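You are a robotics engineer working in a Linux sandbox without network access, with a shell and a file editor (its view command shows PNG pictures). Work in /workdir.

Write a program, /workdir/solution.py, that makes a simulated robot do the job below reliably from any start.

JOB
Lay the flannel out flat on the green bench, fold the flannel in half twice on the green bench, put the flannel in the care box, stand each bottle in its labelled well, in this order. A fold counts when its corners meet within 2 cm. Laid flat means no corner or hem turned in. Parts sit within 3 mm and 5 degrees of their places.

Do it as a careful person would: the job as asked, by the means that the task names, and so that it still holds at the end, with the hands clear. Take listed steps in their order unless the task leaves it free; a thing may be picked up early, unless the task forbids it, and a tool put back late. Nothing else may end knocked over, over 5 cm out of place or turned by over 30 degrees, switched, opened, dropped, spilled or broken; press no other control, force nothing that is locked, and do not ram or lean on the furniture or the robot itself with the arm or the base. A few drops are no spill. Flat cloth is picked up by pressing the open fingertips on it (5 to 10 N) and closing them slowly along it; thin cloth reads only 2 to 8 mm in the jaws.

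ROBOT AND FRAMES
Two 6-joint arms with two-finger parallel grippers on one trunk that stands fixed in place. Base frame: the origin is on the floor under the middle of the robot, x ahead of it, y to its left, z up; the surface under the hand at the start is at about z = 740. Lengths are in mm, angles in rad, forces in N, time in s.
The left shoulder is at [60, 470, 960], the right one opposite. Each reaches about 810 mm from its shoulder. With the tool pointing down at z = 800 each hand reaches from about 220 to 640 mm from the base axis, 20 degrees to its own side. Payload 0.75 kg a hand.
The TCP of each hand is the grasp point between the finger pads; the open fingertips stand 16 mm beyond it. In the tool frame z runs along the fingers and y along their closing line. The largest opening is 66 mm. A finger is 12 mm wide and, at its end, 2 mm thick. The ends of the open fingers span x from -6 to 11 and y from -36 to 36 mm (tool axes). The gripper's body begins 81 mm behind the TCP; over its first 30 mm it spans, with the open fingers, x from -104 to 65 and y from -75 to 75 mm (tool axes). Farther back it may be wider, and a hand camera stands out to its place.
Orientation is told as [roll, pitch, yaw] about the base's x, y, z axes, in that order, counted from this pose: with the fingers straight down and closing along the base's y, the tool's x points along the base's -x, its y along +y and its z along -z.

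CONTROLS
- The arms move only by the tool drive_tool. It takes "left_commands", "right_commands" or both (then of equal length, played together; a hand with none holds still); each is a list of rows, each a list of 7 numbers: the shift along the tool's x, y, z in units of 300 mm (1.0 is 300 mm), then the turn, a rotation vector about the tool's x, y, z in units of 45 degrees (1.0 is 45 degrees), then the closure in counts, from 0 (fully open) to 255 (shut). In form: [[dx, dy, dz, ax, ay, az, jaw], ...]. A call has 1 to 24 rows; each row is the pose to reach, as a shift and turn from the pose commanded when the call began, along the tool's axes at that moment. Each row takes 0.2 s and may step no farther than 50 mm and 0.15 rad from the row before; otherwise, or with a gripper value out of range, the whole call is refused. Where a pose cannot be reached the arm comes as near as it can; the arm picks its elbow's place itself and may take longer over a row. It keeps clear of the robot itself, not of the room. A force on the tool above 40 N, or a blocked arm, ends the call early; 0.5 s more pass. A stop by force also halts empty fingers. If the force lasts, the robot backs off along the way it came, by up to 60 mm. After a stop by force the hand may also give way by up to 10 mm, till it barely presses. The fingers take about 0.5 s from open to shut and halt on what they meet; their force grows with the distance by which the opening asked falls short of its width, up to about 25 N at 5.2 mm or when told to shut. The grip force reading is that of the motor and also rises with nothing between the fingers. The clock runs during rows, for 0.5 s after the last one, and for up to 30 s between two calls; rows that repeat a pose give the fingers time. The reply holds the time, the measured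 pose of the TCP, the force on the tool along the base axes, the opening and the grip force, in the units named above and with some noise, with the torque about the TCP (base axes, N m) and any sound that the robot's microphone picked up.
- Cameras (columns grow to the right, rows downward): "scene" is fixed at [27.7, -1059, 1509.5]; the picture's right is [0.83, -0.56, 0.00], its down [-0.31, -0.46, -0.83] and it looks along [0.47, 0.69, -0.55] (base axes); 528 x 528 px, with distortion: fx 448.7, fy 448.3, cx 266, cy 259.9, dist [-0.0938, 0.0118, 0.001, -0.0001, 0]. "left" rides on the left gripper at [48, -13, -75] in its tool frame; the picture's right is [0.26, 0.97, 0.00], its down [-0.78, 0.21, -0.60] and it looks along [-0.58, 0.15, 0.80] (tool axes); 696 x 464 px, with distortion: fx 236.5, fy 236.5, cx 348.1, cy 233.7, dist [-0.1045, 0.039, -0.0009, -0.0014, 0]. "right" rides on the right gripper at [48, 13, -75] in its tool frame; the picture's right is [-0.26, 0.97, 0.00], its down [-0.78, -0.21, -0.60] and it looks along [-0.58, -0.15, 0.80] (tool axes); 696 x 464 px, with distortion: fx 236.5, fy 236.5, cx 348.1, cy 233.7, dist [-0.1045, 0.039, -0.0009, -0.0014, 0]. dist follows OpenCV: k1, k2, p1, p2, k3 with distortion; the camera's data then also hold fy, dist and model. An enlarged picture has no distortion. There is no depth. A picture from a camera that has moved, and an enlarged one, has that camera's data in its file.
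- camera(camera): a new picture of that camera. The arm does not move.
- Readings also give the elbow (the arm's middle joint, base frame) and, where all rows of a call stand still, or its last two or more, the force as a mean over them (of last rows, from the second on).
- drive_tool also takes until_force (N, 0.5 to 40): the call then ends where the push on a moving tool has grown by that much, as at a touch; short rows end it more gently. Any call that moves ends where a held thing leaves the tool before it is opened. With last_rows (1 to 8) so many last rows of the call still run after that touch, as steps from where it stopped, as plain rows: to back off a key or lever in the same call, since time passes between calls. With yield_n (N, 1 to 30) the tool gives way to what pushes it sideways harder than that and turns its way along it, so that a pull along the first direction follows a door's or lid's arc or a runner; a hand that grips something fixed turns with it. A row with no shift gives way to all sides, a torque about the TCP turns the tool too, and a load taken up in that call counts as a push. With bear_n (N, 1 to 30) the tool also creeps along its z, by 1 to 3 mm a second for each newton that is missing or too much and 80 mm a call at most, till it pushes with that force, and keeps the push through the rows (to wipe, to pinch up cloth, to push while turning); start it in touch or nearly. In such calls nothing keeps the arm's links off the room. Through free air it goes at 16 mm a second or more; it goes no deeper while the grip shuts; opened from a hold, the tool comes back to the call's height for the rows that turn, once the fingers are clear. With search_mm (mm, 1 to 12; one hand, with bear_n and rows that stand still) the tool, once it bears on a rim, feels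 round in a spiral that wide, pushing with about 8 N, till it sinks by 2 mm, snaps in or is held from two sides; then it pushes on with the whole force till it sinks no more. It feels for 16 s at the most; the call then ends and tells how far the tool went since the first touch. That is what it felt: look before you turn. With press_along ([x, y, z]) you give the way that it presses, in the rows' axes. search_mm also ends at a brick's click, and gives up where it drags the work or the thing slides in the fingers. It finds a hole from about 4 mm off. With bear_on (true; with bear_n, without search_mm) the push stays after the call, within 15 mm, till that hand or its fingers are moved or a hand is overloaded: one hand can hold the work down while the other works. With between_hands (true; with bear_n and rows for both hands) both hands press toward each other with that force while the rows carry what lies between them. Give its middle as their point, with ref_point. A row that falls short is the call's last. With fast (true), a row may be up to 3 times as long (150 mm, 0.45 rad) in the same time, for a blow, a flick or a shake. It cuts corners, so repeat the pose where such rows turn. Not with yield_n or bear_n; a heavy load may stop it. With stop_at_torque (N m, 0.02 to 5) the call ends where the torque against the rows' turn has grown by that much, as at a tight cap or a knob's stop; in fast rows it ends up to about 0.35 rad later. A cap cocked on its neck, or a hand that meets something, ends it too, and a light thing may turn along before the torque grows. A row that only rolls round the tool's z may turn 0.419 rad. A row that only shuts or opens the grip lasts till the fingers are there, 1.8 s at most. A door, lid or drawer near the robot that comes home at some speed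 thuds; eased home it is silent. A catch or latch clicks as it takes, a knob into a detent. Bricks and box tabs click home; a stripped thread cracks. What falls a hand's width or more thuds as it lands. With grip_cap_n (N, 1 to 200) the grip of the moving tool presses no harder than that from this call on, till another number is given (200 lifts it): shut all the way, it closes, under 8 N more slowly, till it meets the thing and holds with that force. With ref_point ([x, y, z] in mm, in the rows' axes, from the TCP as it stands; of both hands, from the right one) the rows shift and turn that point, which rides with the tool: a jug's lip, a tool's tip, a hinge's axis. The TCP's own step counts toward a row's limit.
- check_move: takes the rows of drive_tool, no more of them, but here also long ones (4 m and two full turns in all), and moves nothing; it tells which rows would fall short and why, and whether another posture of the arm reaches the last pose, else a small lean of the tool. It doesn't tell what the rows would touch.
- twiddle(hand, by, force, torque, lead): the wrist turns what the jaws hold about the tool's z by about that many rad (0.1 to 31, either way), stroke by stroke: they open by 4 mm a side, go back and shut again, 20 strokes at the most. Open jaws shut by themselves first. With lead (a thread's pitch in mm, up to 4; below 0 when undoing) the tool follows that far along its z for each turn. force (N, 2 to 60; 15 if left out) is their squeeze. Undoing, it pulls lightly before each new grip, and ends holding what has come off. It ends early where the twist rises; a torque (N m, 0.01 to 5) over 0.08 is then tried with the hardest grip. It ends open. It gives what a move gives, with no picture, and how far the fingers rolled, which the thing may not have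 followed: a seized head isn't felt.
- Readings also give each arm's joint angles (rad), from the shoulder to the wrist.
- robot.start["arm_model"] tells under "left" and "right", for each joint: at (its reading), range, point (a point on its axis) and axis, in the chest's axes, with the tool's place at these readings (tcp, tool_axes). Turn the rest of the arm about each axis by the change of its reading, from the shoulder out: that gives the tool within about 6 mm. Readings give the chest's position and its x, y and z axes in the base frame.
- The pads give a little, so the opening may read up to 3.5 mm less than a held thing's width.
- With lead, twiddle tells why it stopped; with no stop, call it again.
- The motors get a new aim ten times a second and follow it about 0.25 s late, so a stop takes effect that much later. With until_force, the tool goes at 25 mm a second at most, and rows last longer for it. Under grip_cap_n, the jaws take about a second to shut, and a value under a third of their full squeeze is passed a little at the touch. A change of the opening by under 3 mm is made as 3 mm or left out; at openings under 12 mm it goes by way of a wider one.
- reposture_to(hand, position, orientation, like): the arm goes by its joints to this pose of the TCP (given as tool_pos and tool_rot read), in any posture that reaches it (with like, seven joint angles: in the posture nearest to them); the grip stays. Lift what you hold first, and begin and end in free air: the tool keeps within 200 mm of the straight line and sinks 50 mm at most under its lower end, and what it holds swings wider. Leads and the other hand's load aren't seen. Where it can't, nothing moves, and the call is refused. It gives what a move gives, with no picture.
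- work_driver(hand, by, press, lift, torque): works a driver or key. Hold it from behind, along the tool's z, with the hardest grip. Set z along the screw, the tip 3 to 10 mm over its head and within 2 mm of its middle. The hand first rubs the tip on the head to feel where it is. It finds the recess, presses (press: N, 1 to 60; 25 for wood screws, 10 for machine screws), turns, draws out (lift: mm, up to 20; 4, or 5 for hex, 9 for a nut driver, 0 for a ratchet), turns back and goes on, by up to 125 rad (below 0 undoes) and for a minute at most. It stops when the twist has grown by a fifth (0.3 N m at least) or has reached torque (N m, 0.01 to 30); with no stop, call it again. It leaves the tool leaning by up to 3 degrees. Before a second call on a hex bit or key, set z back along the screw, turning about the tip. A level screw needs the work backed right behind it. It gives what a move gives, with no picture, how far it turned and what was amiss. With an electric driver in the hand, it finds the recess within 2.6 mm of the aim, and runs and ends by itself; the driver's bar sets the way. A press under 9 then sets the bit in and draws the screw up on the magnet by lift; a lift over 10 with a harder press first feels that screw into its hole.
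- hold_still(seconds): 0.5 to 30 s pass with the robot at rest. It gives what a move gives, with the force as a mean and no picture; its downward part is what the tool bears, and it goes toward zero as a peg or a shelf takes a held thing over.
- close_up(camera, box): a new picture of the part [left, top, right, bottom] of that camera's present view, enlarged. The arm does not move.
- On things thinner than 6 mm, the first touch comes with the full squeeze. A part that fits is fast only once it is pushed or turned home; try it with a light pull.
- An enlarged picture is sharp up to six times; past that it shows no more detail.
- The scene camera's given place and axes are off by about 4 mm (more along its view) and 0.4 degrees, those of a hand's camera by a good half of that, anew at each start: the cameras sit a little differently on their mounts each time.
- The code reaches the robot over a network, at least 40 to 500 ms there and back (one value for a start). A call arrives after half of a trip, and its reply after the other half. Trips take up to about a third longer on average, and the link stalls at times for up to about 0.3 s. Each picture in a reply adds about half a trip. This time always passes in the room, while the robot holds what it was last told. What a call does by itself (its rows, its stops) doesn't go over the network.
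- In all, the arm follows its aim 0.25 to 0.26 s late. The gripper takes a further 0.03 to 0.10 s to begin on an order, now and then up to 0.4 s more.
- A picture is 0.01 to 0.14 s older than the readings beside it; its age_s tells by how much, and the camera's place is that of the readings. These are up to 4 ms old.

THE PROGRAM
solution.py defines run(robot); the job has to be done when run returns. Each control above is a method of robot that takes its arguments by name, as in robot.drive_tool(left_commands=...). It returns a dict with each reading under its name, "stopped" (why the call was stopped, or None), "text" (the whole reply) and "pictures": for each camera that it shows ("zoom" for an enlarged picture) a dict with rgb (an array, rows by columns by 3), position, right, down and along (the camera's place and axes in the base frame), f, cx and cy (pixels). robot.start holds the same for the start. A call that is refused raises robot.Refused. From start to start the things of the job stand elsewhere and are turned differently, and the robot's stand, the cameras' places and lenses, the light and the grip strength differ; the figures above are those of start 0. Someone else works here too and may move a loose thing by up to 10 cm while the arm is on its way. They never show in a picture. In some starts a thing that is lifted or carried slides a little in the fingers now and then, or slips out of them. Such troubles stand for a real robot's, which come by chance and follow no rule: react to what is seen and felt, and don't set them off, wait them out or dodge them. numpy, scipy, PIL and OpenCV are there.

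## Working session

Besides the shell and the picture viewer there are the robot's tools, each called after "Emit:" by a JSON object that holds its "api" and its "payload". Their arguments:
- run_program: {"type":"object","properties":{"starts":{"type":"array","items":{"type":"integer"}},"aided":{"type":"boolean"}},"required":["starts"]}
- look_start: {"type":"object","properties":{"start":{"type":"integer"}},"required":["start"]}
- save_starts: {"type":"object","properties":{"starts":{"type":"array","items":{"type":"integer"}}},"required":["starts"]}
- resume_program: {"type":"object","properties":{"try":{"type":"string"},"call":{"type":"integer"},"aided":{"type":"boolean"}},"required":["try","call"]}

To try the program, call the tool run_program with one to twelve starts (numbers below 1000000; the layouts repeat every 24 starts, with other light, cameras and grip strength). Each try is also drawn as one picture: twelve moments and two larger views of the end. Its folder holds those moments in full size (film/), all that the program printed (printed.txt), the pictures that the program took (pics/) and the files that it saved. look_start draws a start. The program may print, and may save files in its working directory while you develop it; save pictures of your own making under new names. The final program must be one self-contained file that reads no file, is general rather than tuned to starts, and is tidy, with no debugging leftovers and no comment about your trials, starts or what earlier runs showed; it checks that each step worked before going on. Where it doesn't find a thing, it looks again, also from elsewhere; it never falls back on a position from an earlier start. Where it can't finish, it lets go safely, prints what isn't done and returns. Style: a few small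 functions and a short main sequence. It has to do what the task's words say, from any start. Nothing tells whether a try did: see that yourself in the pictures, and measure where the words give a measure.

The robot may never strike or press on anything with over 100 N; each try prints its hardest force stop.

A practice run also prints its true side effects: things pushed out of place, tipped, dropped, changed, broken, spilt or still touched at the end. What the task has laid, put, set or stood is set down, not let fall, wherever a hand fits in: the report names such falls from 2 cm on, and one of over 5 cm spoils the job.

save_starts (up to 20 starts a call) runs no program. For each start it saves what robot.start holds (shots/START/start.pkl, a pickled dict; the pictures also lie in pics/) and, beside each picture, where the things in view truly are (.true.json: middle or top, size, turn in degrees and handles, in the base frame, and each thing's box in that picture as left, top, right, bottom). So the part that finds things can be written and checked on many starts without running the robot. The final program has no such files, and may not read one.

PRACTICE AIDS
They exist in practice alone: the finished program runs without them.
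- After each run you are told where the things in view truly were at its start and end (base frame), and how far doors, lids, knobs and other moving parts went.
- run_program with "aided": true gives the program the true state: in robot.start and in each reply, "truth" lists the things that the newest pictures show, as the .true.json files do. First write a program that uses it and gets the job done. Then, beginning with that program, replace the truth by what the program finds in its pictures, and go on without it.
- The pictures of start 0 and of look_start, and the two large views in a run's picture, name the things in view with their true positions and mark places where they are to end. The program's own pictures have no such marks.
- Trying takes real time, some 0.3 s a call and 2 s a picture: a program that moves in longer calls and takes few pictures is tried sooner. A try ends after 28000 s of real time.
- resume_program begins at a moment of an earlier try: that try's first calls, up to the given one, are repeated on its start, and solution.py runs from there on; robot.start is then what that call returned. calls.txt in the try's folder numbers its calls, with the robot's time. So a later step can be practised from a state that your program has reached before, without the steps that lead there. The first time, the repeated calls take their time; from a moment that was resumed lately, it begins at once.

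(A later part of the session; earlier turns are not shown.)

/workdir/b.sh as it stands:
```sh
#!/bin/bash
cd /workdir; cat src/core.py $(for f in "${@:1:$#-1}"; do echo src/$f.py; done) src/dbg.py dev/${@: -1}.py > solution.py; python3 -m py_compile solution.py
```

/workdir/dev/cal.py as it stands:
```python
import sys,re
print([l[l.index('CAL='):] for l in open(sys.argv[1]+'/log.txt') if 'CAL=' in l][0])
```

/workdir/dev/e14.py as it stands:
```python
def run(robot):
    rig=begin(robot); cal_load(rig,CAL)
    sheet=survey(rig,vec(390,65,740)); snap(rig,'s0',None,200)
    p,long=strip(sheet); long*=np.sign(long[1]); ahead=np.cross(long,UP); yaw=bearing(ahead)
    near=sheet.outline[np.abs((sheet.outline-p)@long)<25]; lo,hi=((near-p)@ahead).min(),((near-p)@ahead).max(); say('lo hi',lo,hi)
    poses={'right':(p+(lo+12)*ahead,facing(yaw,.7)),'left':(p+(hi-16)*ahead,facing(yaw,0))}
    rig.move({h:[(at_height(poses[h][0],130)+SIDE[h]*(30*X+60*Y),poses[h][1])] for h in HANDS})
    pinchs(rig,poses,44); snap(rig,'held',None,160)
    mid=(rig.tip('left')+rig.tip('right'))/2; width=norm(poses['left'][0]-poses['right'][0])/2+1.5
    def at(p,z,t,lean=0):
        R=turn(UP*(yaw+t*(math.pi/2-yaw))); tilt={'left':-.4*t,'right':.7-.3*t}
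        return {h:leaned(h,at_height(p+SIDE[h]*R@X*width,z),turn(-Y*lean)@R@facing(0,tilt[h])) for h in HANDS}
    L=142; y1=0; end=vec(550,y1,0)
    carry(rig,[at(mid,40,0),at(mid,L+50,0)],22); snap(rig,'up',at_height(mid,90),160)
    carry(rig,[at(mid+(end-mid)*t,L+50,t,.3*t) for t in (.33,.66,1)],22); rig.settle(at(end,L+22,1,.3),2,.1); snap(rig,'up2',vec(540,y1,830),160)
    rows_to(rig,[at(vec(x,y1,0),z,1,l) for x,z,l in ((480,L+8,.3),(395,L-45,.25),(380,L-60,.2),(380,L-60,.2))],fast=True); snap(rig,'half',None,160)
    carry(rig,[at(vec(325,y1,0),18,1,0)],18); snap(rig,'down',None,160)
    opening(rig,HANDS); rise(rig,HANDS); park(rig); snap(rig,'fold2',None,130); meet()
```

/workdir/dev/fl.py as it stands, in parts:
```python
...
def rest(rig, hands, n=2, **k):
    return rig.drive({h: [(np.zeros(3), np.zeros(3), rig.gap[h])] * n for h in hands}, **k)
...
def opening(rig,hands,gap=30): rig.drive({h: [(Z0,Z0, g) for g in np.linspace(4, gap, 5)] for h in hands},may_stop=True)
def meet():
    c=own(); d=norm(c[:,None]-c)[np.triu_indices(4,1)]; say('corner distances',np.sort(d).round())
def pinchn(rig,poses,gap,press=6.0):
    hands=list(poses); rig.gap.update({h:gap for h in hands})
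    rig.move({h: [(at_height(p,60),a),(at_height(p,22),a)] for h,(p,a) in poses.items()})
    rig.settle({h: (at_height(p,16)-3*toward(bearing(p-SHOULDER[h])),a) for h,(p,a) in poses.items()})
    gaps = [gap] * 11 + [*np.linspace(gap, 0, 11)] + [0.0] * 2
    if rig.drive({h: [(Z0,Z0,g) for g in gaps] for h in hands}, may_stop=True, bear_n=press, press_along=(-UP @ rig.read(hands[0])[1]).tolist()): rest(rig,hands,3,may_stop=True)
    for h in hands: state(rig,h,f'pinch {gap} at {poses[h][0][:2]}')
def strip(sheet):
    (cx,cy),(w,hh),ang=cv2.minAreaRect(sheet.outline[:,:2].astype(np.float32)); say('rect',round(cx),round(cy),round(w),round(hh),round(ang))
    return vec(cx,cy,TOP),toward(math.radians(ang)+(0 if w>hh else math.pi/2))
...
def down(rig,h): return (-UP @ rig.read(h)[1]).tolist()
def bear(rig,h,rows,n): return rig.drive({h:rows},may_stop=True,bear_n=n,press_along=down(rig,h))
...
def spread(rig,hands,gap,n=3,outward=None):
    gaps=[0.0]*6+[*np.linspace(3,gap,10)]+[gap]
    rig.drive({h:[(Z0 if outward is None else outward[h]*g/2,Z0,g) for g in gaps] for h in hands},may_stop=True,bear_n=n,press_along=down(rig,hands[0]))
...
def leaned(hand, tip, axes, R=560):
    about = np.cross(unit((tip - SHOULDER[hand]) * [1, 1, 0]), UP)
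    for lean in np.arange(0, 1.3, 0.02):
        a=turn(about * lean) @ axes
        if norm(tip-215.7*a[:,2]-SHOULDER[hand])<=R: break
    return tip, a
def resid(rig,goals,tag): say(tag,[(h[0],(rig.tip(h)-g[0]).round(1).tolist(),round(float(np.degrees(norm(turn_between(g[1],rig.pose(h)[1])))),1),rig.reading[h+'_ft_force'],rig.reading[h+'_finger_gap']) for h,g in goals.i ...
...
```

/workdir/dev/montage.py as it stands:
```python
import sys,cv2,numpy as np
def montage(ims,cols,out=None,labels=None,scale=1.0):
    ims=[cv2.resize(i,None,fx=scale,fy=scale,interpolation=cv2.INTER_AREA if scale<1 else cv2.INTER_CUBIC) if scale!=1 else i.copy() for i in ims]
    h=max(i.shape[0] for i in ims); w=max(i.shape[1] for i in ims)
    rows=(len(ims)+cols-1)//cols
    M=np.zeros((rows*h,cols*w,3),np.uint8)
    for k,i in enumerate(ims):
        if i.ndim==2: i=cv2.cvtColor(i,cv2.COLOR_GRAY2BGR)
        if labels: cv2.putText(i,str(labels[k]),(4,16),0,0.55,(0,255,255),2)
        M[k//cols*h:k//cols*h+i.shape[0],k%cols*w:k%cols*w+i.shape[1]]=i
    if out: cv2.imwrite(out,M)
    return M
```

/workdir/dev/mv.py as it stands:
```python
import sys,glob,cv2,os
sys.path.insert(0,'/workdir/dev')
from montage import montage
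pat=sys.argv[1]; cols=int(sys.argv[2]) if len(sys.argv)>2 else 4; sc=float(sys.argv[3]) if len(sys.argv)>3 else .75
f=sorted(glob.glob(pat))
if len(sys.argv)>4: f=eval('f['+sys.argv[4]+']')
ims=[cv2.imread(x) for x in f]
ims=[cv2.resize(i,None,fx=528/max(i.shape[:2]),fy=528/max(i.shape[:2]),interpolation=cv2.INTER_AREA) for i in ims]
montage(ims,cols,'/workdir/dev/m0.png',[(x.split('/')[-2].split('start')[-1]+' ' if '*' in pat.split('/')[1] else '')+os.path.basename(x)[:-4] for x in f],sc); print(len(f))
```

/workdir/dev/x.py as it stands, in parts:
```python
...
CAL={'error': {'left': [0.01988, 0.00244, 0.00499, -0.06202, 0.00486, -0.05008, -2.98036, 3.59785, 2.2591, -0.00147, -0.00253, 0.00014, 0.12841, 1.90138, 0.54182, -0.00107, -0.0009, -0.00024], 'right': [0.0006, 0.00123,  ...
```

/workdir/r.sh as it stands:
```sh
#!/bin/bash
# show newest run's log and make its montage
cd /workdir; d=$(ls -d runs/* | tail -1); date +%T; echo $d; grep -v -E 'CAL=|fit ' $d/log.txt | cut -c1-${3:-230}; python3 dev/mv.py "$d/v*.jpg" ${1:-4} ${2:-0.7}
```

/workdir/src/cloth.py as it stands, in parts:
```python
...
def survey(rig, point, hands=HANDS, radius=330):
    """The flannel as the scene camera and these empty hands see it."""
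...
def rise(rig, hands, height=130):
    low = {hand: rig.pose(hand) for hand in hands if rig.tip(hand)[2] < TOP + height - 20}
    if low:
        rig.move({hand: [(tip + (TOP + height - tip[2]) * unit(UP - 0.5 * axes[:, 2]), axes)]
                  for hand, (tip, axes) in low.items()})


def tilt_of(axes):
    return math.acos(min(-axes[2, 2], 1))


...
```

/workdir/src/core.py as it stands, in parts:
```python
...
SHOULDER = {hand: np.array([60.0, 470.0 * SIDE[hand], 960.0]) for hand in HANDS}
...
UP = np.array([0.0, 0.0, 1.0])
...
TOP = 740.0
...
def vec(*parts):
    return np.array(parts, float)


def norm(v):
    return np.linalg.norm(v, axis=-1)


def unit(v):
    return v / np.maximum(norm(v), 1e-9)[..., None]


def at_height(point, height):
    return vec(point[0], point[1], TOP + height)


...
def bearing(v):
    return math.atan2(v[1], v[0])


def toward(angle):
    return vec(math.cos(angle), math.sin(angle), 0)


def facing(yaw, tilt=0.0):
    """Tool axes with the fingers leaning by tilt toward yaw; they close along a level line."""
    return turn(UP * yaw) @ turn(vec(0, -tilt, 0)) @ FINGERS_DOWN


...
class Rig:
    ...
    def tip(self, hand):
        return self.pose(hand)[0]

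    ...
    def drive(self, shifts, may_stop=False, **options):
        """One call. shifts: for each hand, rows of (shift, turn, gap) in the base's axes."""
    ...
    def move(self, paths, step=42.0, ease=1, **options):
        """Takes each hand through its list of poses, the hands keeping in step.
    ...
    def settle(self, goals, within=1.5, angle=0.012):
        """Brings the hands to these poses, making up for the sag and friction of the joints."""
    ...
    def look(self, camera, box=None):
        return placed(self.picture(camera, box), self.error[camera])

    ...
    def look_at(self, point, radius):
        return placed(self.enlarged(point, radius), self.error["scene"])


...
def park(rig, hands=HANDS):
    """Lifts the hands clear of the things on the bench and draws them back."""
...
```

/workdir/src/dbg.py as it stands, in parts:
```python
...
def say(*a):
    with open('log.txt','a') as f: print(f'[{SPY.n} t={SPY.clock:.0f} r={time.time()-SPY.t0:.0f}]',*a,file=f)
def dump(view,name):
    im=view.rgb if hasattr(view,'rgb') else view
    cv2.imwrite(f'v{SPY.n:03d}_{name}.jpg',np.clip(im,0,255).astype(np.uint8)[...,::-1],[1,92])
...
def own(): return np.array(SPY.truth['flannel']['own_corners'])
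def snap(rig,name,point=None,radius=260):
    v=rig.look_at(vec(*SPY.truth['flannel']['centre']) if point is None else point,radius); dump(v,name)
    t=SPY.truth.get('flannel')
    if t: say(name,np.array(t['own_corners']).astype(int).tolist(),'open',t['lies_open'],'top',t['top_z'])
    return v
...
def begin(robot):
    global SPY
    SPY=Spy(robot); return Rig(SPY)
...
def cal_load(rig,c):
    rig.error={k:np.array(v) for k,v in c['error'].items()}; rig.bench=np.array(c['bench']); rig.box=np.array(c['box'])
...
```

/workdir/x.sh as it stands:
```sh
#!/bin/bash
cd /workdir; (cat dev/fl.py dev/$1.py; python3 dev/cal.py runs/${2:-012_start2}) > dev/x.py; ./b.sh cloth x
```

View /workdir/dev/m0.png

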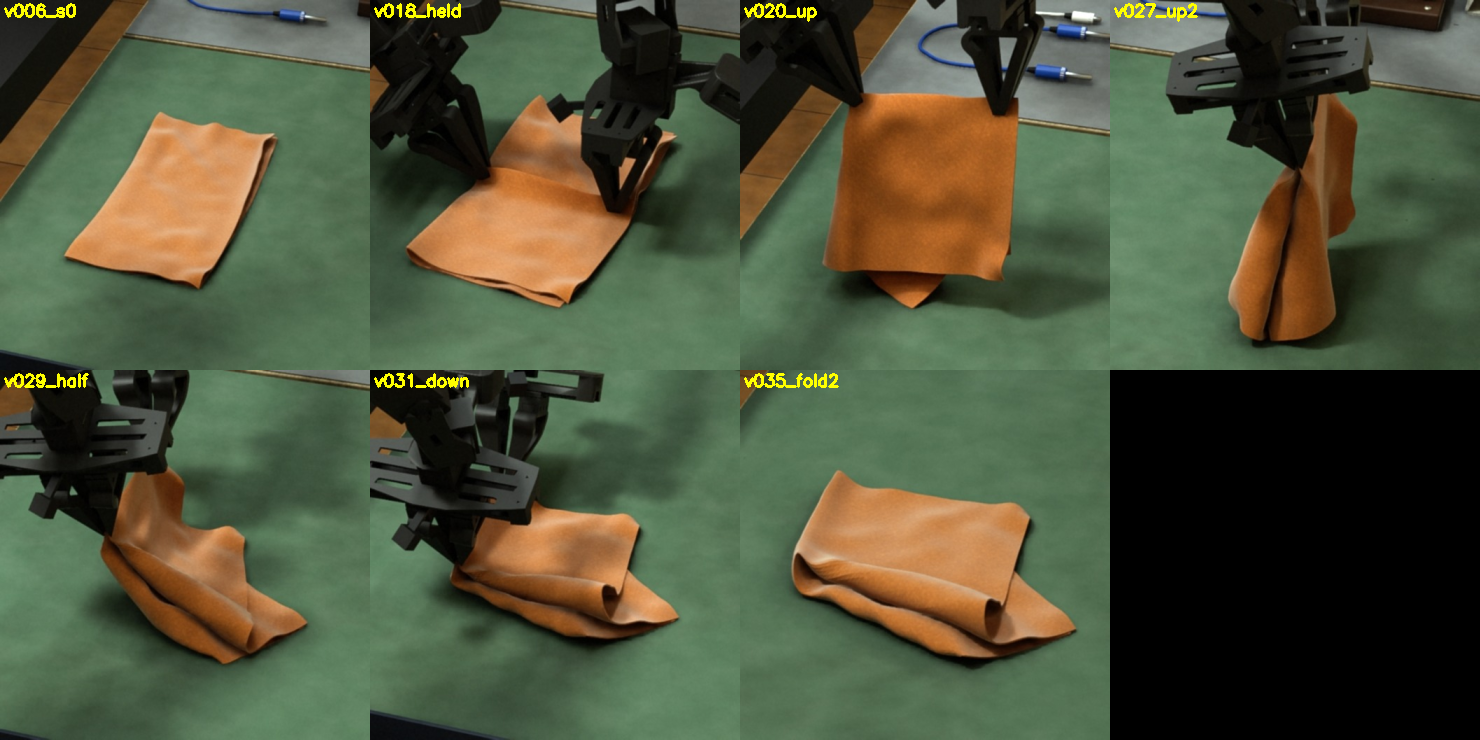

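```bash
cd /workdir; cat > dev/e15.py <<'E'
def run(robot):
    rig=begin(robot); cal_load(rig,CAL); h='left'
    def spans():
        rig.look_at(vec(400,60,740),200); c=own(); return vec(c[0,1]-c[3,1],c[1,1]-c[2,1]),c
    for y,gap,press,tilt,inset in ((70,44,10,0,16),(110,62,6,0,16),(30,62,10,0,16),(90,62,10,.4,16),(50,62,15,0,16),(130,62,10,0,35)):
        s,c=spans(); p=vec(min(c[1,0],c[2,0])-inset,y,TOP); ax=facing(0,tilt)
        rig.move({h:[(at_height(p,90),ax)]})
        pinchn(rig,{h:(p,ax)},gap,press); s2,_=spans()
        rig.move({h:[(at_height(p,45),ax)]},20); s3,_=spans(); snap(rig,'up',vec(420,y,760),110)
        say('RESULT',(y,gap,press,tilt,inset),'drawn in bottom/top',s-s2,s-s3,'gap',rig.reading[h+'_finger_gap'])
        rig.move({h:[(at_height(p,14),ax)]},20); spread(rig,[h],gap,5); rise(rig,[h],100)
E
./x.sh e15
```

```text
(no output)
```

Emit:
{"api": "resume_program", "payload": {"try": "019_start2", "call": 269, "aided": true}}

```text
start 2: the program ran to its end; ended at 615 s after 89 calls; force stops 0; side effects: none; picture: runs/023_start2/film.png
truly, at the start (base frame, mm): flannel middle [394.0, 102.0, 763.0], its own corners [[455.0, 103.0, 741.0], [478.0, 40.0, 763.0], [357.0, 38.0, 741.0], [364.0, 232.0, 741.0]], 24% lying open; green bench top [498.0, -130.0, 740.0], turned -90.0 degrees; care box top [368.0, -394.0, 744.0], turned -90.0 degrees; polish bottle middle [616.0, -368.0, 791.0], turned 53.0 degrees; oil bottle middle [696.0, -484.0, 785.0], turned -8.0 degrees; care box middle [368.0, -420.0, 756.0], turned -90.0 degrees
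truly, at the end (base frame, mm): flannel middle [423.0, 60.0, 745.0], its own corners [[521.0, 167.0, 741.0], [510.0, 176.0, 744.0], [494.0, -61.0, 741.0], [475.0, -84.0, 741.0]], 46% lying open; green bench top [498.0, -130.0, 740.0], turned -90.0 degrees; care box top [368.0, -394.0, 744.0], turned -90.0 degrees; polish bottle middle [616.0, -368.0, 791.0], turned 53.0 degrees; oil bottle middle [696.0, -484.0, 785.0], turned -8.0 degrees; care box middle [368.0, -420.0, 756.0], turned -90.0 degrees; blue plug middle [416.0, 540.0, 747.0], turned -90.0 degrees
```

```bash
cd /workdir; ./r.sh 3 0.8 | grep -v ' up '
```

```text
12:43:40
runs/023_start2
[10 t=463 r=39] pinch 44 at [432.  70.] left tip [440.6  65.3 742.1] tilt 3 gap 2.4 F [-3.0, 3.9, 12.6]
[14 t=465 r=50] RESULT (70, 44, 10, 0, 16) drawn in bottom/top [29. 40.] [24. 53.] gap 2.4
[22 t=489 r=106] pinch 62 at [449. 110.] left tip [447.5 111.4 742.8] tilt 0 gap 4.8 F [-6.5, 6.6, 9.5]
[26 t=491 r=116] RESULT (110, 62, 6, 0, 16) drawn in bottom/top [49. 51.] [51. 54.] gap 4.5
[38 t=520 r=180] pinch 62 at [449.  30.] left tip [457.3  25.6 742.5] tilt 3 gap 6.3 F [1.1, -1.7, 13.8]
[42 t=522 r=191] RESULT (30, 62, 10, 0, 16) drawn in bottom/top [33. 44.] [54. 70.] gap 6.3
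[50 t=547 r=238] pinch 62 at [460.  90.] left tip [460.9  88.5 746.2] tilt 24 gap 6.3 F [-2.2, 2.4, 13.0]
[54 t=549 r=246] RESULT (90, 62, 10, 0.4, 16) drawn in bottom/top [63. 62.] [63. 60.] gap 6.0
[66 t=578 r=301] pinch 62 at [478.  50.] left tip [491.9  44.3 742.5] tilt 4 gap 3.9 F [9.1, -7.9, 16.6]
[70 t=580 r=311] RESULT (50, 62, 15, 0, 16) drawn in bottom/top [18. 17.] [24. 25.] gap 1.8
[82 t=604 r=369] pinch 62 at [455. 130.] left tip [462.9 124.  742.7] tilt 2 gap 3.0 F [-0.4, -0.1, 13.4]
[86 t=606 r=378] RESULT (130, 62, 10, 0, 35) drawn in bottom/top [24. -2.] [ 24. -27.] gap 3.0
6
```

View /workdir/dev/m0.png

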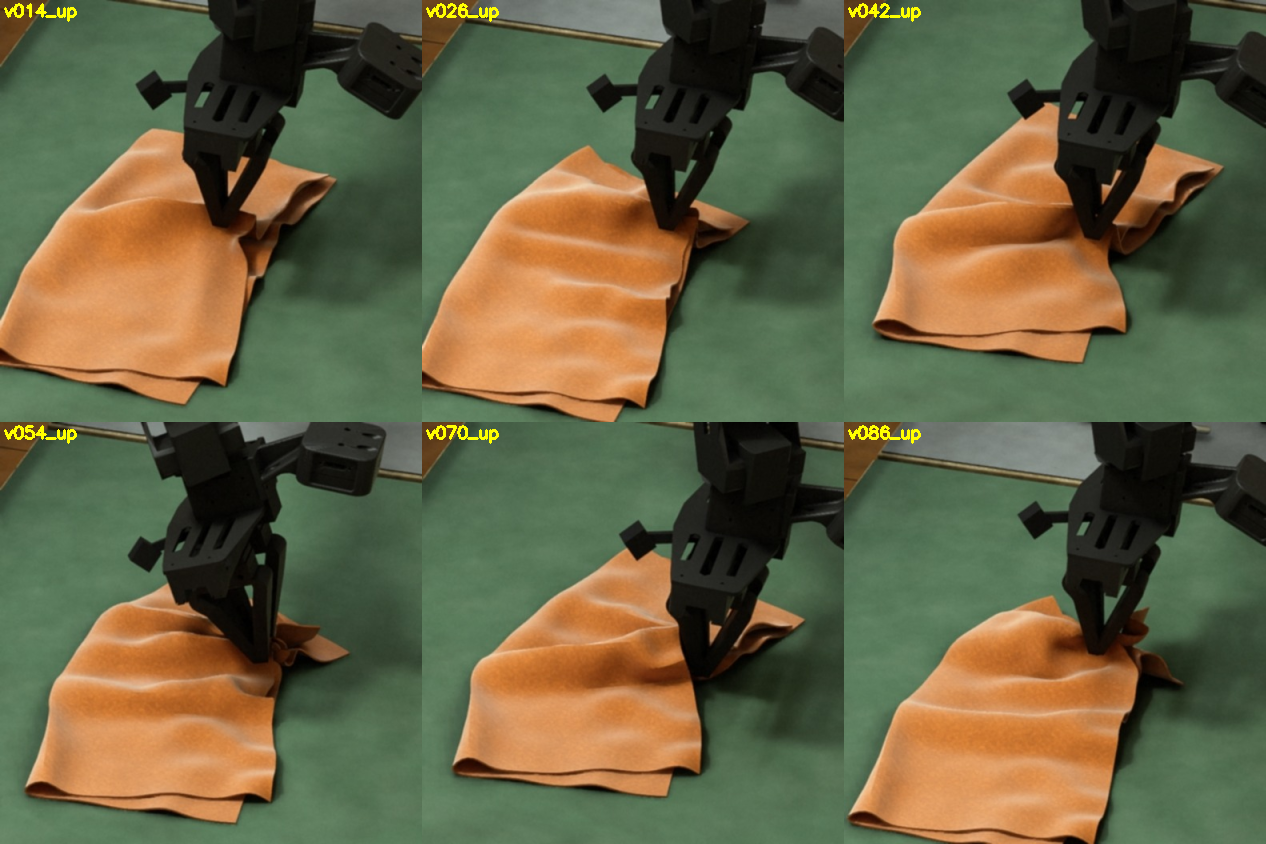

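```bash
cd /workdir; cat >> dev/fl.py <<'E'
def pinchm(rig,poses,gap,press=6.0):
    hands=list(poses); rig.gap.update({h:gap for h in hands})
    low={h:11+11*math.sin(tilt_of(a)) for h,(p,a) in poses.items()}
    rig.move({h: [(at_height(p,60),a),(at_height(p,low[h]+10),a)] for h,(p,a) in poses.items()})
    rig.settle({h: (at_height(p,low[h]),a) for h,(p,a) in poses.items()}); resid(rig,poses,'above')
    gaps = [gap] * 9 + [*np.linspace(gap, 0, 13)] + [0.0] * 2
    if rig.drive({h: [(Z0,Z0,g) for g in gaps] for h in hands}, may_stop=True, bear_n=press, press_along=unit(np.sum([down(rig,h) for h in hands],0)).tolist()): rest(rig,hands,3,may_stop=True)
    resid(rig,poses,'shut')
E
sed -i 's/pinchs(rig,poses,44)/pinchm(rig,poses,64)/; s/L=142/L=134/' dev/e14.py; ./x.sh e14
```

```text
(no output)
```

Emit:
{"api": "resume_program", "payload": {"try": "019_start2", "call": 269, "aided": true}}

```text
start 2: the program ran to its end; ended at 499 s after 33 calls; force stops 0; side effects: none; picture: runs/024_start2/film.png
truly, at the start (base frame, mm): flannel middle [394.0, 102.0, 763.0], its own corners [[455.0, 103.0, 741.0], [478.0, 40.0, 763.0], [357.0, 38.0, 741.0], [364.0, 232.0, 741.0]], 24% lying open; green bench top [498.0, -130.0, 740.0], turned -90.0 degrees; care box top [368.0, -394.0, 744.0], turned -90.0 degrees; polish bottle middle [616.0, -368.0, 791.0], turned 53.0 degrees; oil bottle middle [696.0, -484.0, 785.0], turned -8.0 degrees; care box middle [368.0, -420.0, 756.0], turned -90.0 degrees
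truly, at the end (base frame, mm): flannel middle [381.0, 7.0, 746.0], its own corners [[477.0, 37.0, 741.0], [454.0, 52.0, 742.0], [445.0, 96.0, 741.0], [436.0, 60.0, 741.0]], 30% lying open; green bench top [498.0, -130.0, 740.0], turned -90.0 degrees; care box top [368.0, -394.0, 744.0], turned -90.0 degrees; polish bottle middle [616.0, -368.0, 791.0], turned 53.0 degrees; oil bottle middle [696.0, -484.0, 785.0], turned -8.0 degrees; blue plug middle [416.0, 540.0, 747.0], turned -90.0 degrees; care box middle [368.0, -420.0, 756.0], turned -90.0 degrees; blue lead middle [299.0, 600.0, 743.0]; blue plug middle [416.0, 660.0, 747.0], turned -90.0 degrees; white plug middle [410.0, 709.0, 746.0], turned -90.0 degrees
```

```bash
cd /workdir; ./r.sh 4 0.7
```

```text
12:47:40
runs/024_start2
[6 t=445 r=7] s0 [[456, 217, 741], [454, 210, 749], [448, -101, 741], [448, -99, 741]] open 0.51 top 756.0
[6 t=445 r=7] rect 382 60 320 153 88
[6 t=445 r=7] lo hi -73.29267475071832 76.46876315793287
[13 t=456 r=18] above [('r', [-1.4, -0.3, 16.7], 0.1, [-2.5, -6.4, 1.7], 66.0), ('l', [0.4, -1.5, 10.8], 0.5, [-9.4, 11.0, 1.9], 63.0)]
[14 t=463 r=36] STOP stopped in row 19 (left hand): the held thing left the tool; the commanded pose is now the measured one
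[15 t=469 r=64] shut [('r', [7.9, 7.6, 10.1], 1.3, [0.2, -1.0, 0.7], 5.4), ('l', [-1.2, -6.2, 4.3], 1.4, [-1.3, 0.4, 1.7], 6.9)]
[16 t=469 r=66] held [[457, 200, 741], [459, 188, 749], [451, -76, 742], [452, -75, 741]] open 0.43 top 764.0
[18 t=473 r=86] up [[436, 56, 750], [438, 75, 764], [485, 43, 794], [477, 63, 787]] open 0.07 top 929.0
[25 t=484 r=131] up2 [[566, 35, 741], [542, 44, 757], [554, 79, 784], [564, 62, 773]] open 0.08 top 914.0
[27 t=487 r=141] half [[511, 28, 741], [487, 42, 741], [472, 87, 741], [471, 48, 741]] open 0.21 top 835.0
[29 t=490 r=151] down [[473, 41, 741], [448, 53, 742], [431, 96, 741], [430, 59, 741]] open 0.25 top 791.0
[33 t=498 r=167] fold2 [[477, 37, 741], [454, 52, 742], [445, 96, 741], [436, 60, 741]] open 0.3 top 772.0
[33 t=498 r=167] corner distances [20. 27. 37. 45. 47. 67.]
7
```

View /workdir/dev/m0.png

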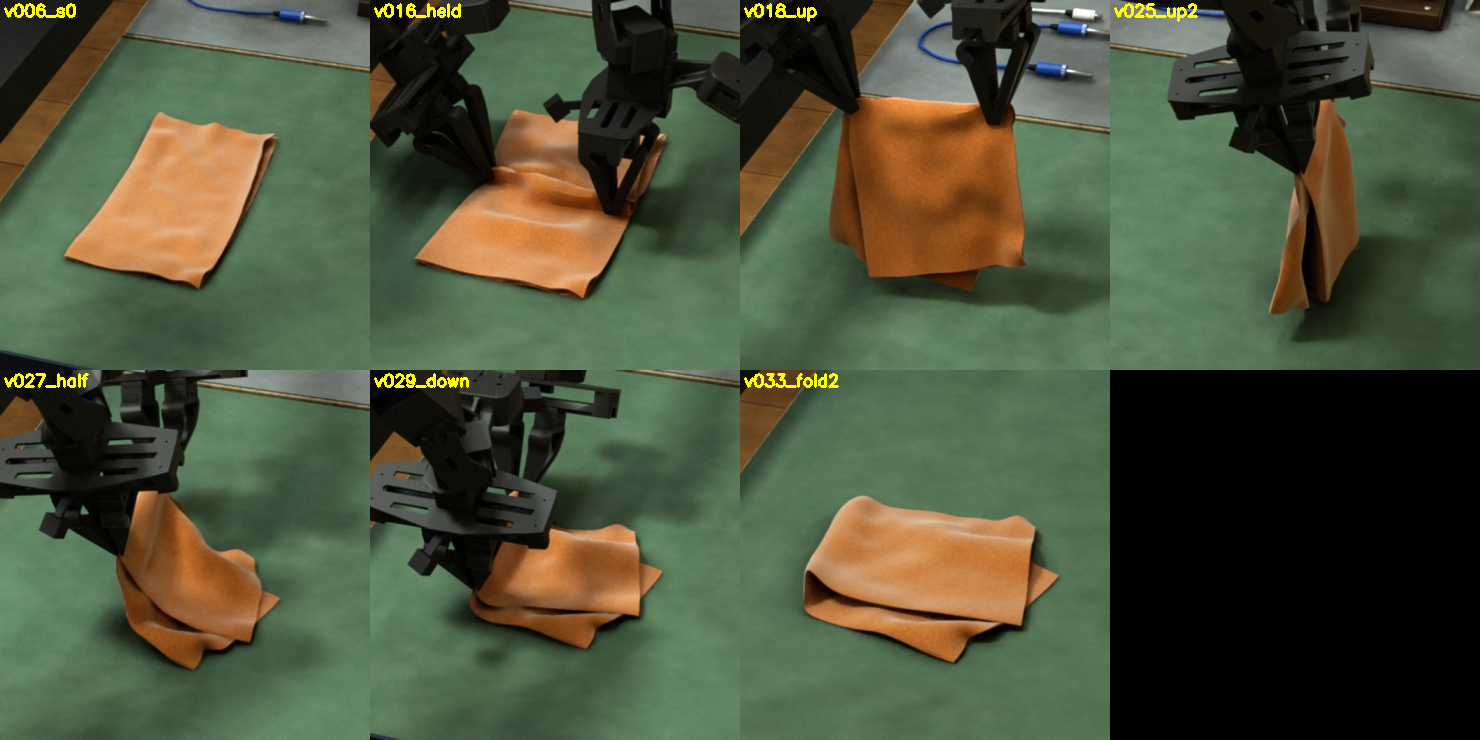

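```bash
cd /workdir; cat dev/e10.py; echo ------; cat dev/e12.py; for r in 013 014 015 016; do echo == $r; cut -c1-170 runs/${r}_start2/log.txt | grep -v fit; ls runs/${r}_start2/v*.jpg | xargs -n1 basename | tr '\n' ' '; done; python3 dev/mv.py "runs/01[34]_start2/v*.jpg" 6 0.5
```

```text
P=dict(gap=36,inset=5,side=5,high=50,short=14,taut=4)
def run(robot):
    rig=begin(robot); cal_load(rig,CAL); X=vec(1,0,0); Y=vec(0,1,0)
    snap(rig,'s0'); c=own()
    src={'left':c[0],'right':c[3]}
    found,axes=aim2(rig,src,{h:0.0 for h in HANDS})
    inward={h:-SIDE[h]*Y for h in HANDS}
    places={h:found[h][0]+inward[h]*(P['side']+P['gap']/2)+X*P['inset'] for h in HANDS}
    pinch2(rig,places,axes,P['gap'],inward)
    snap(rig,'held',(c[0]+c[3])/2,200)
    L=300; mid=(places['left']+places['right'])/2
    half=(norm(found['left'][0]-found['right'][0])-2*(P['side']+P['gap'])+P['taut'])/2
    say('span',span(rig),'want',2*half)
    def at(f,z):
        out={}
        for h in HANDS:
            p=at_height(mid+SIDE[h]*half*Y+X*f*(L-12),z)
            out[h]=reaching(h,p,-bearing(p-SHOULDER[h]))
        return out
    carry(rig,[at(0.03,25),at(.2,75),at(.5,130)],22); rig.settle(at(.5,130),2,.1); snap(rig,'mid',None,200)
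    for h in HANDS: state(rig,h,'mid')
    f=1-P['short']/L
    carry(rig,[at(.75,100),at(f,P['high'])],22); rig.settle(at(f,P['high']),2,.1); snap(rig,'end',vec(560,0,770),170)
    for h in HANDS: state(rig,h,'end')
    rig.drive({h: [(np.zeros(3), np.zeros(3), g) for g in np.linspace(4, 30, 5)] for h in HANDS}); snap(rig,'open',vec(560,0,770),170)
    park(rig); snap(rig,'done',vec(540,15,750),200)
------
def run(robot):
    rig=begin(robot); cal_load(rig,CAL)
    snap(rig,'s0'); c=own()+vec(-3,0,0)
    # T1: stroke the ear flat
    h='left'; p=c[1]; out=unit(vec(1,1,0)); ax=fit_tilt(h,p+20*out,bearing(p-SHOULDER[h]))
    rig.gap[h]=0; rig.move({h:[(at_height(p-25*out,100),ax),(at_height(p-25*out,20),ax)]}); rig.settle({h:(at_height(p-25*out,10),ax)})
    snap(rig,'t1a',p,110)
    rig.move({h:[(at_height(p+12*out,10),ax)]},8); snap(rig,'t1b',p,110)
    bear(rig,h,[(Z0,Z0,0)]*8,2); state(rig,h,'pressed'); snap(rig,'t1c',p,110); rise(rig,[h]); snap(rig,'t1d',p,110)
    park(rig,[h])
    # T2: Q pinch, spread release
    h='right'; c=own()+vec(-3,0,0); p=c[3]+vec(6,24,0); ax=facing(0)
    rig.move({h:[(at_height(p,100),ax)]}); pinchn(rig,{h:(p,ax)},36); snap(rig,'t2a',p,110)
    rig.move({h:[(at_height(p,60),ax)]},15); snap(rig,'t2b',p,110)
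    rig.settle({h:(at_height(p,8),ax)}); spread(rig,[h],44); state(rig,h,'spread'); rise(rig,[h]); snap(rig,'t2c',p,110); park(rig,[h])
    # T3: D pinch, plain release, then spread
    h='left'; c=own()+vec(-3,0,0); p=c[0]+vec(15,-15,0); ax=facing(-math.pi/4)
    rig.move({h:[(at_height(p,100),ax)]}); pinchn(rig,{h:(p,ax)},32); snap(rig,'t3a',p,110)
    rig.move({h:[(at_height(p,60),ax)]},15); snap(rig,'t3b',p,110)
    rig.settle({h:(at_height(p,8),ax)}); let_go(rig,[h]); snap(rig,'t3c',p,110)
    rig.gap[h]=0; rig.move({h:[(at_height(p,20),ax)]}); rig.settle({h:(at_height(p,10),ax)}); spread(rig,[h],30); rise(rig,[h]); snap(rig,'t3d',p,110)
== 013
[2 t=365 r=2] s0 [[331, 179, 741], [615, 164, 760], [612, -137, 744], [326, -134, 743]] open 0.96 top 760.0
[4 t=369 r=4] corner [327.5 179.7 741. ] [-0.1 -1.  -0. ] [ 1.  -0.1  0. ] truth [331. 179. 741.]
[11 t=384 r=18] pinch 40 at [331.8 153.3] roll -0.9 d [  8.5 271.7] left tip [333.8 150.6 742. ] tilt 1 gap 1.5 F [-3.8, 6.0, 8.6]
[14 t=387 r=27] corner [ 311.5 -116.8  741. ] [0.1 1.  0. ] [ 1.  -0.1  0. ] truth [ 316. -118.  743.]
[19 t=403 r=58] pinch 40 at [320.  -91.5] roll 0.3 d [ 13.6 251.1] right tip [319.2 -93.6 742.8] tilt 0 gap 2.4 F [-2.1, -2.5, 10.3]
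[21 t=403 r=62] held [[337, 159, 741], [613, 163, 760], [588, -148, 741], [322, -105, 740]] open 0.92 top 761.0
[23 t=407 r=71] mid [[462, 165, 849], [613, 163, 760], [589, -148, 741], [464, -101, 851]] open 0.49 top 875.0
[27 t=413 r=81] end [[614, 172, 750], [625, 161, 744], [590, -148, 741], [615, -99, 752]] open 0.47 top 779.0
[28 t=413 r=83] end left tip [620.2 153.8 761. ] tilt 23 gap 0.0 F [-4.7, 2.7, 3.0]
[29 t=413 r=84] end right tip [608.  -92.8 761.9] tilt 35 gap 2.4 F [-10.7, -8.6, 3.7]
[34 t=430 r=116] done [[636, 185, 764], [623, 165, 741], [590, -147, 741], [614, -94, 742]] open 0.49 top 765.0
v002_s0.jpg v012_pinched.jpg v020_pinched.jpg v021_held.jpg v023_mid.jpg v027_end.jpg v028_endleft.jpg v029_endright.jpg v034_done.jpg == 014
[2 t=365 r=1] s0 [[331, 179, 741], [615, 164, 760], [612, -137, 744], [326, -134, 743]] open 0.96 top 760.0
[12 t=382 r=18] pinch 36 at [332.6 156.7] left tip [335.5 145.1 742.3] tilt 0 gap 1.8 F [-5.7, 9.1, 8.5]
[12 t=382 r=18] pinch 36 at [ 326.  -110.2] right tip [ 326.5 -100.5  742.7] tilt 0 gap 1.2 F [-6.9, -9.6, 11.0]
[13 t=382 r=19] held [[340, 148, 740], [606, 169, 760], [612, -138, 742], [329, -103, 740]] open 0.92 top 760.0
[13 t=382 r=19] span 245.762598727801 want 234.97733277260346
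[19 t=391 r=33] mid [[471, 142, 852], [606, 170, 759], [612, -138, 743], [478, -104, 867]] open 0.47 top 883.0
[19 t=391 r=33] mid left tip [474.1 141.3 869.9] tilt 1 gap 1.8 F [15.0, -12.9, -0.8]
[19 t=391 r=33] mid right tip [473.8 -94.5 870.8] tilt 1 gap 1.2 F [3.2, 1.9, -5.7]
[24 t=398 r=44] end [[610, 142, 771], [610, 170, 757], [612, -138, 741], [609, -104, 787]] open 0.41 top 811.0
[24 t=398 r=44] end left tip [605.2 140.1 790.8] tilt 22 gap 1.8 F [-14.6, 10.7, 2.3]
[24 t=398 r=44] end right tip [604.9 -94.  790.4] tilt 32 gap 1.2 F [0.4, -0.5, 2.2]
[26 t=401 r=48] open [[597, 167, 745], [616, 172, 741], [611, -142, 741], [593, -124, 747]] open 0.45 top 766.0
[28 t=405 r=50] done [[597, 167, 745], [616, 172, 741], [611, -142, 741], [593, -124, 747]] open 0.45 top 766.0
v002_s0.jpg v013_held.jpg v019_mid.jpg v024_end.jpg v026_open.jpg v028_done.jpg == 015
[2 t=365 r=2] s0 [[331, 179, 741], [615, 164, 760], [612, -137, 744], [326, -134, 743]] open 0.96 top 760.0
[10 t=384 r=26] pinch at [475.5 157.5 750.5] left tip [481.4 153.4 745.3] tilt 21 gap 2.1 F [-6.9, 4.6, 9.7]
[10 t=384 r=26] pinch at [ 466.5 -121.5  743.5] right tip [ 470.1 -120.   746.4] tilt 21 gap 2.1 F [-2.2, -2.2, 10.3]
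[11 t=384 r=27] held [[355, 181, 741], [606, 165, 760], [601, -147, 741], [344, -134, 743]] open 0.89 top 760.0
[13 t=388 r=36] up1 [[378, 182, 741], [579, 167, 758], [573, -140, 741], [357, -130, 743]] open 0.72 top 817.0
[19 t=395 r=64] up2 [[389, 181, 780], [418, 172, 789], [398, -132, 781], [385, -129, 778]] open 0.12 top 927.0
[21 t=399 r=74] down1 [[412, 180, 741], [452, 165, 741], [421, -135, 741], [402, -130, 741]] open 0.33 top 843.0
[23 t=402 r=83] down2 [[432, 176, 742], [454, 170, 741], [451, -137, 741], [417, -132, 741]] open 0.47 top 765.0
[27 t=410 r=91] fold1 [[431, 175, 741], [454, 170, 741], [451, -137, 741], [416, -131, 741]] open 0.48 top 759.0
[27 t=410 r=91] corner distances [ 24.  36. 303. 306. 307. 313.]
[32 t=417 r=96] rect 483.5497741699219 15.703826904296875 313.9681396484375 153.29820251464844 88.2952651977539
[40 t=429 r=103] pinch 60 at [483.5  15.7] roll 1.5 d [156.1 157.1] right tip [459.9 -10.  836.1] tilt 4 gap 60.0 F [-0.9, -2.9, 3.2]
[41 t=429 r=104] held [[431, 175, 741], [454, 170, 741], [451, -137, 741], [416, -131, 741]] open 0.48 top 759.0
[43 t=431 r=105] up1 [[431, 175, 741], [454, 170, 741], [451, -137, 741], [416, -131, 741]] open 0.48 top 759.0
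[45 t=433 r=107] up2 [[431, 175, 741], [454, 170, 741], [451, -137, 741], [416, -131, 741]] open 0.48 top 759.0
[47 t=434 r=109] down2 [[431, 175, 741], [454, 170, 741], [451, -137, 741], [416, -131, 741]] open 0.48 top 759.0
[51 t=439 r=113] fold2 [[431, 175, 741], [454, 170, 741], [451, -137, 741], [416, -131, 741]] open 0.48 top 759.0
[51 t=439 r=113] corner distances [ 24.  36. 303. 306. 307. 313.]
v002_s0.jpg v011_held.jpg v013_up1.jpg v019_up2.jpg v021_down1.jpg v023_down2.jpg v027_fold1.jpg v041_held.jpg v043_up1.jpg v045_up2.jpg v047_down2.jpg v051_fold2.jpg == 016
[2 t=365 r=2] s0 [[331, 179, 741], [615, 164, 760], [612, -137, 744], [326, -134, 743]] open 0.96 top 760.0
[10 t=388 r=37] pinch 44 at [475.5 157.5] left tip [481.5 152.  745.3] tilt 21 gap 3.0 F [-1.4, 1.6, 9.3]
[10 t=388 r=37] pinch 44 at [ 466.5 -121.5] right tip [ 470.4 -120.1  746.4] tilt 21 gap 2.7 F [-4.4, -3.4, 9.8]
[13 t=392 r=54] up2 [[543, 174, 745], [578, 159, 753], [546, -135, 747], [530, -134, 747]] open 0.19 top 892.0
[15 t=396 r=66] down1 [[519, 169, 741], [537, 167, 750], [528, -141, 741], [493, -138, 741]] open 0.3 top 857.0
[17 t=400 r=81] down2 [[453, 170, 742], [448, 162, 762], [442, -149, 741], [424, -131, 741]] open 0.47 top 770.0
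[21 t=408 r=95] fold1 [[455, 170, 742], [452, 162, 761], [443, -148, 741], [425, -131, 741]] open 0.49 top 761.0
[21 t=408 r=95] corner distances [ 21.  25. 295. 302. 311. 318.]
[26 t=416 r=104] rect 385 13 320 153 87
[34 t=436 r=140] pinch 60 at [384.8  13. ] right tip [388.6  14.5 745.3] tilt 8 gap 7.2 F [-2.1, -4.5, 10.3]
[35 t=436 r=142] held [[449, 162, 742], [445, 150, 760], [446, -120, 743], [428, -105, 741]] open 0.42 top 784.0
[37 t=439 r=150] up1 [[437, 138, 742], [435, 125, 757], [444, -106, 743], [426, -92, 741]] open 0.37 top 822.0
[44 t=449 r=176] up2 [[527, 91, 741], [553, 115, 741], [545, 50, 747], [536, 87, 758]] open 0.11 top 898.0
[44 t=449 r=176] up2 right tip [493.9  89.9 877.4] tilt 40 gap 3.0 F [-4.1, -6.2, -0.8]
[46 t=453 r=188] down1 [[520, 70, 741], [528, 79, 762], [526, 18, 743], [503, 49, 754]] open 0.18 top 859.0
[48 t=457 r=200] down2 [[488, 10, 748], [479, 0, 764], [492, -46, 748], [461, -27, 744]] open 0.26 top 787.0
[52 t=464 r=212] fold2 [[488, 10, 748], [480, 0, 765], [492, -47, 747], [461, -27, 744]] open 0.28 top 780.0
[52 t=464 r=212] corner distances [21. 37. 39. 46. 52. 57.]
v002_s0.jpg v013_up2.jpg v015_down1.jpg v017_down2.jpg v021_fold1.jpg v035_held.jpg v037_up1.jpg v044_up2.jpg v046_down1.jpg v048_down2.jpg v052_fold2.jpg 15
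```

View /workdir/dev/m0.png

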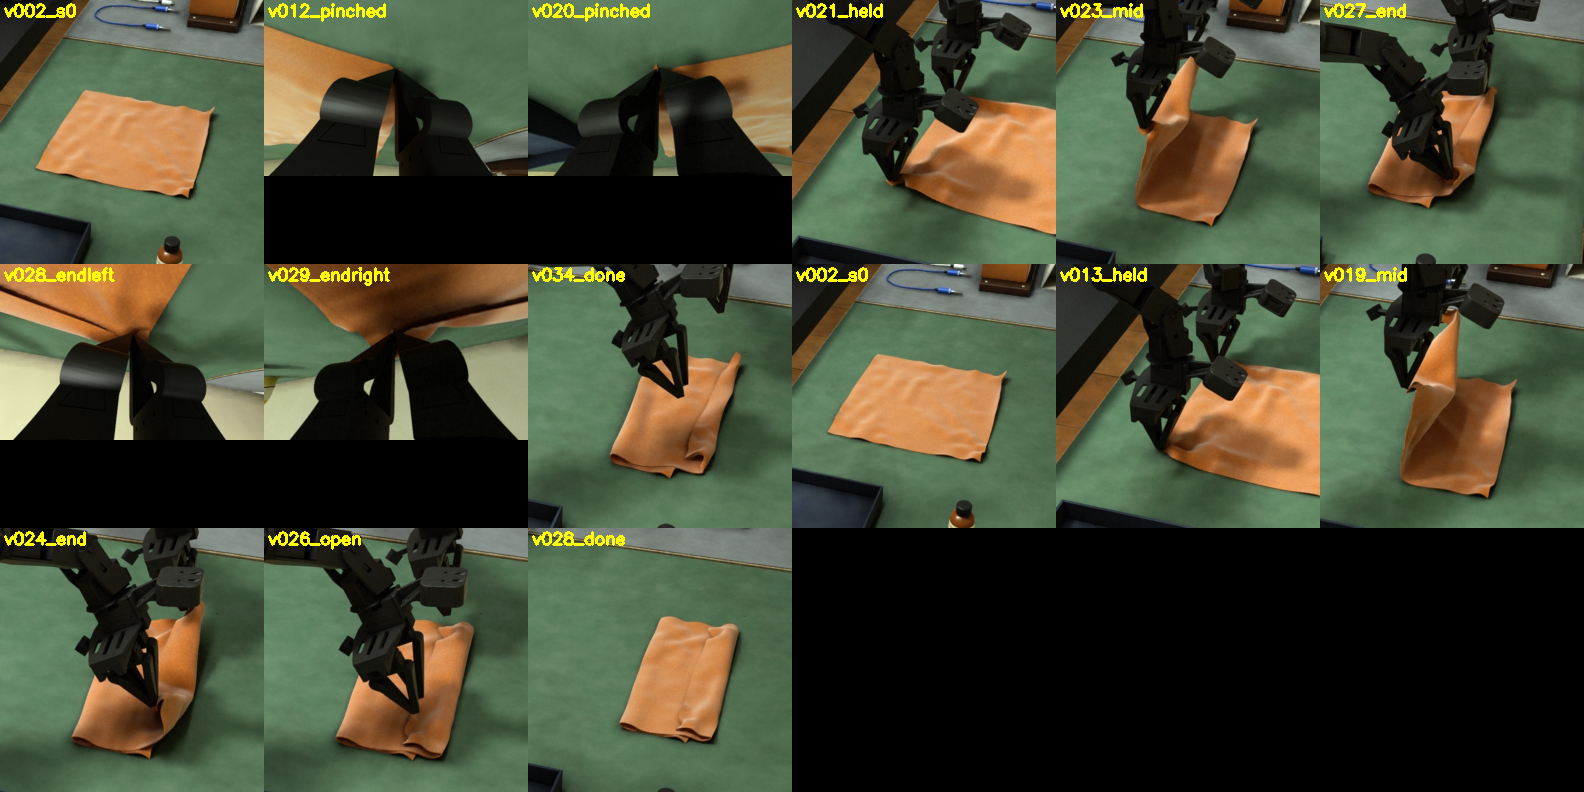

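```bash
cd /workdir; cat >> dev/fl.py <<'E'
def hem_grip(rig,h,p,inward,gap,outside=4,press=6.0,share=1.0,tilt=0.0,flip=False):
    "outer finger on the bench; the inner finger stays put"
    yaw=bearing(inward)+math.pi/2
    if toward(yaw)@(p-SHOULDER[h])<0: yaw+=math.pi
    ax=facing(yaw,tilt); c=at_height(p+inward*(gap/2-outside),0); rig.gap[h]=gap
    low=12+11*math.sin(tilt)
    rig.move({h:[(at_height(c,90),ax),(at_height(c,low+10),ax)]}); rig.settle({h:(at_height(c,low),ax)}); resid(rig,{h:(c,ax)},'above')
    gaps=[gap]*8+[*np.linspace(gap,0,14)]+[0.0]*2
    if bear(rig,h,[(inward*share*(gap-g)/2,Z0,g) for g in gaps],press): rest(rig,[h],3,may_stop=True)
    resid(rig,{h:(c,ax)},'shut'); return ax
E
cat > dev/e16.py <<'E'
def run(robot):
    rig=begin(robot); cal_load(rig,CAL); h='left'
    sheet=survey(rig,vec(390,65,740)); park(rig,['right'])
    p,long=strip(sheet); long*=np.sign(long[1]); ahead=np.cross(long,UP)
    near=sheet.outline[np.abs((sheet.outline-p)@ahead)<15]; s=(near-p)@long; lo,hi=np.median(s[s<0]),np.median(s[s>0]); say('lo hi',lo,hi)
    end=p+hi*long; ax=hem_grip(rig,h,end,-long,46); snap(rig,'held',end,110); dump(rig.look(h),'cam')
    start=rig.tip(h); goal=p+lo*long+30*long; D=norm((goal-start)[:2])
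    def at(f,z): return {h:[leaned(h,at_height(start+(goal-start)*f,z),ax)]}
    rig.move({h:at(.02,25)[h]+at(.15,70)[h]},22,ease=5); snap(rig,'up',end-50*long,130)
    rig.move({h:at(.45,125)[h]},22,ease=5); snap(rig,'mid',p,170)
    rig.move({h:at(.75,100)[h]+at(1,45)[h]},22,ease=5); rig.settle({h:at(1,22)[h][0]},2,.1); snap(rig,'end',goal,130); meet()
    opening(rig,[h],46); snap(rig,'open',goal,130); rise(rig,[h]); park(rig); snap(rig,'fold2',None,130); meet()
E
./x.sh e16
```

```text
(no output)
```

Emit:
{"api": "resume_program", "payload": {"try": "019_start2", "call": 269, "aided": true}}

```text
start 2: the program ran to its end; ended at 480 s after 24 calls; force stops 0; side effects: none; picture: runs/025_start2/film.png
truly, at the start (base frame, mm): flannel middle [394.0, 102.0, 763.0], its own corners [[455.0, 103.0, 741.0], [478.0, 40.0, 763.0], [357.0, 38.0, 741.0], [364.0, 232.0, 741.0]], 24% lying open; green bench top [498.0, -130.0, 740.0], turned -90.0 degrees; care box top [368.0, -394.0, 744.0], turned -90.0 degrees; polish bottle middle [616.0, -368.0, 791.0], turned 53.0 degrees; oil bottle middle [696.0, -484.0, 785.0], turned -8.0 degrees; care box middle [368.0, -420.0, 756.0], turned -90.0 degrees
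truly, at the end (base frame, mm): flannel middle [385.0, -30.0, 746.0], its own corners [[442.0, -43.0, 748.0], [446.0, -55.0, 779.0], [447.0, -102.0, 741.0], [449.0, -97.0, 741.0]], 23% lying open; green bench top [498.0, -130.0, 740.0], turned -90.0 degrees; care box top [368.0, -394.0, 744.0], turned -90.0 degrees; polish bottle middle [616.0, -368.0, 791.0], turned 53.0 degrees; oil bottle middle [696.0, -484.0, 785.0], turned -8.0 degrees; blue plug middle [416.0, 540.0, 747.0], turned -90.0 degrees; care box middle [368.0, -420.0, 756.0], turned -90.0 degrees; blue lead middle [299.0, 600.0, 743.0]; blue plug middle [416.0, 660.0, 747.0], turned -90.0 degrees; white plug middle [410.0, 709.0, 746.0], turned -90.0 degrees
```

```bash
cd /workdir; ./r.sh 4 0.7
```

```text
12:52:27
runs/025_start2
[6 t=449 r=9] rect 382 60 320 153 88
[6 t=449 r=9] lo hi -157.27226771029206 154.90433522181198
[8 t=453 r=13] above [('l', [0.7, -0.1, 12.8], 0.5, [1.4, -1.3, 3.8], 45.9)]
[9 t=458 r=35] shut [('l', [2.6, -16.2, 2.6], 0.5, [-5.1, 6.3, 9.7], 3.3)]
[10 t=458 r=37] held [[430, 201, 748], [420, 196, 781], [449, -98, 741], [450, -96, 741]] open 0.46 top 781.0
[13 t=462 r=50] up [[416, 168, 796], [412, 151, 830], [449, -98, 741], [450, -96, 741]] open 0.42 top 830.0
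[15 t=465 r=60] mid [[417, 92, 880], [418, 73, 914], [449, -98, 741], [450, -96, 741]] open 0.3 top 914.0
[19 t=471 r=78] end [[410, -43, 760], [403, -45, 797], [448, -99, 743], [449, -97, 741]] open 0.23 top 797.0
[19 t=471 r=78] corner distances [ 3. 38. 69. 70. 89. 89.]
[21 t=474 r=89] open [[441, -43, 748], [445, -55, 779], [447, -102, 741], [449, -97, 741]] open 0.23 top 779.0
[24 t=479 r=97] fold2 [[442, -43, 748], [446, -55, 779], [447, -102, 741], [449, -97, 741]] open 0.23 top 779.0
[24 t=479 r=97] corner distances [ 5. 33. 55. 57. 60. 60.]
7
```

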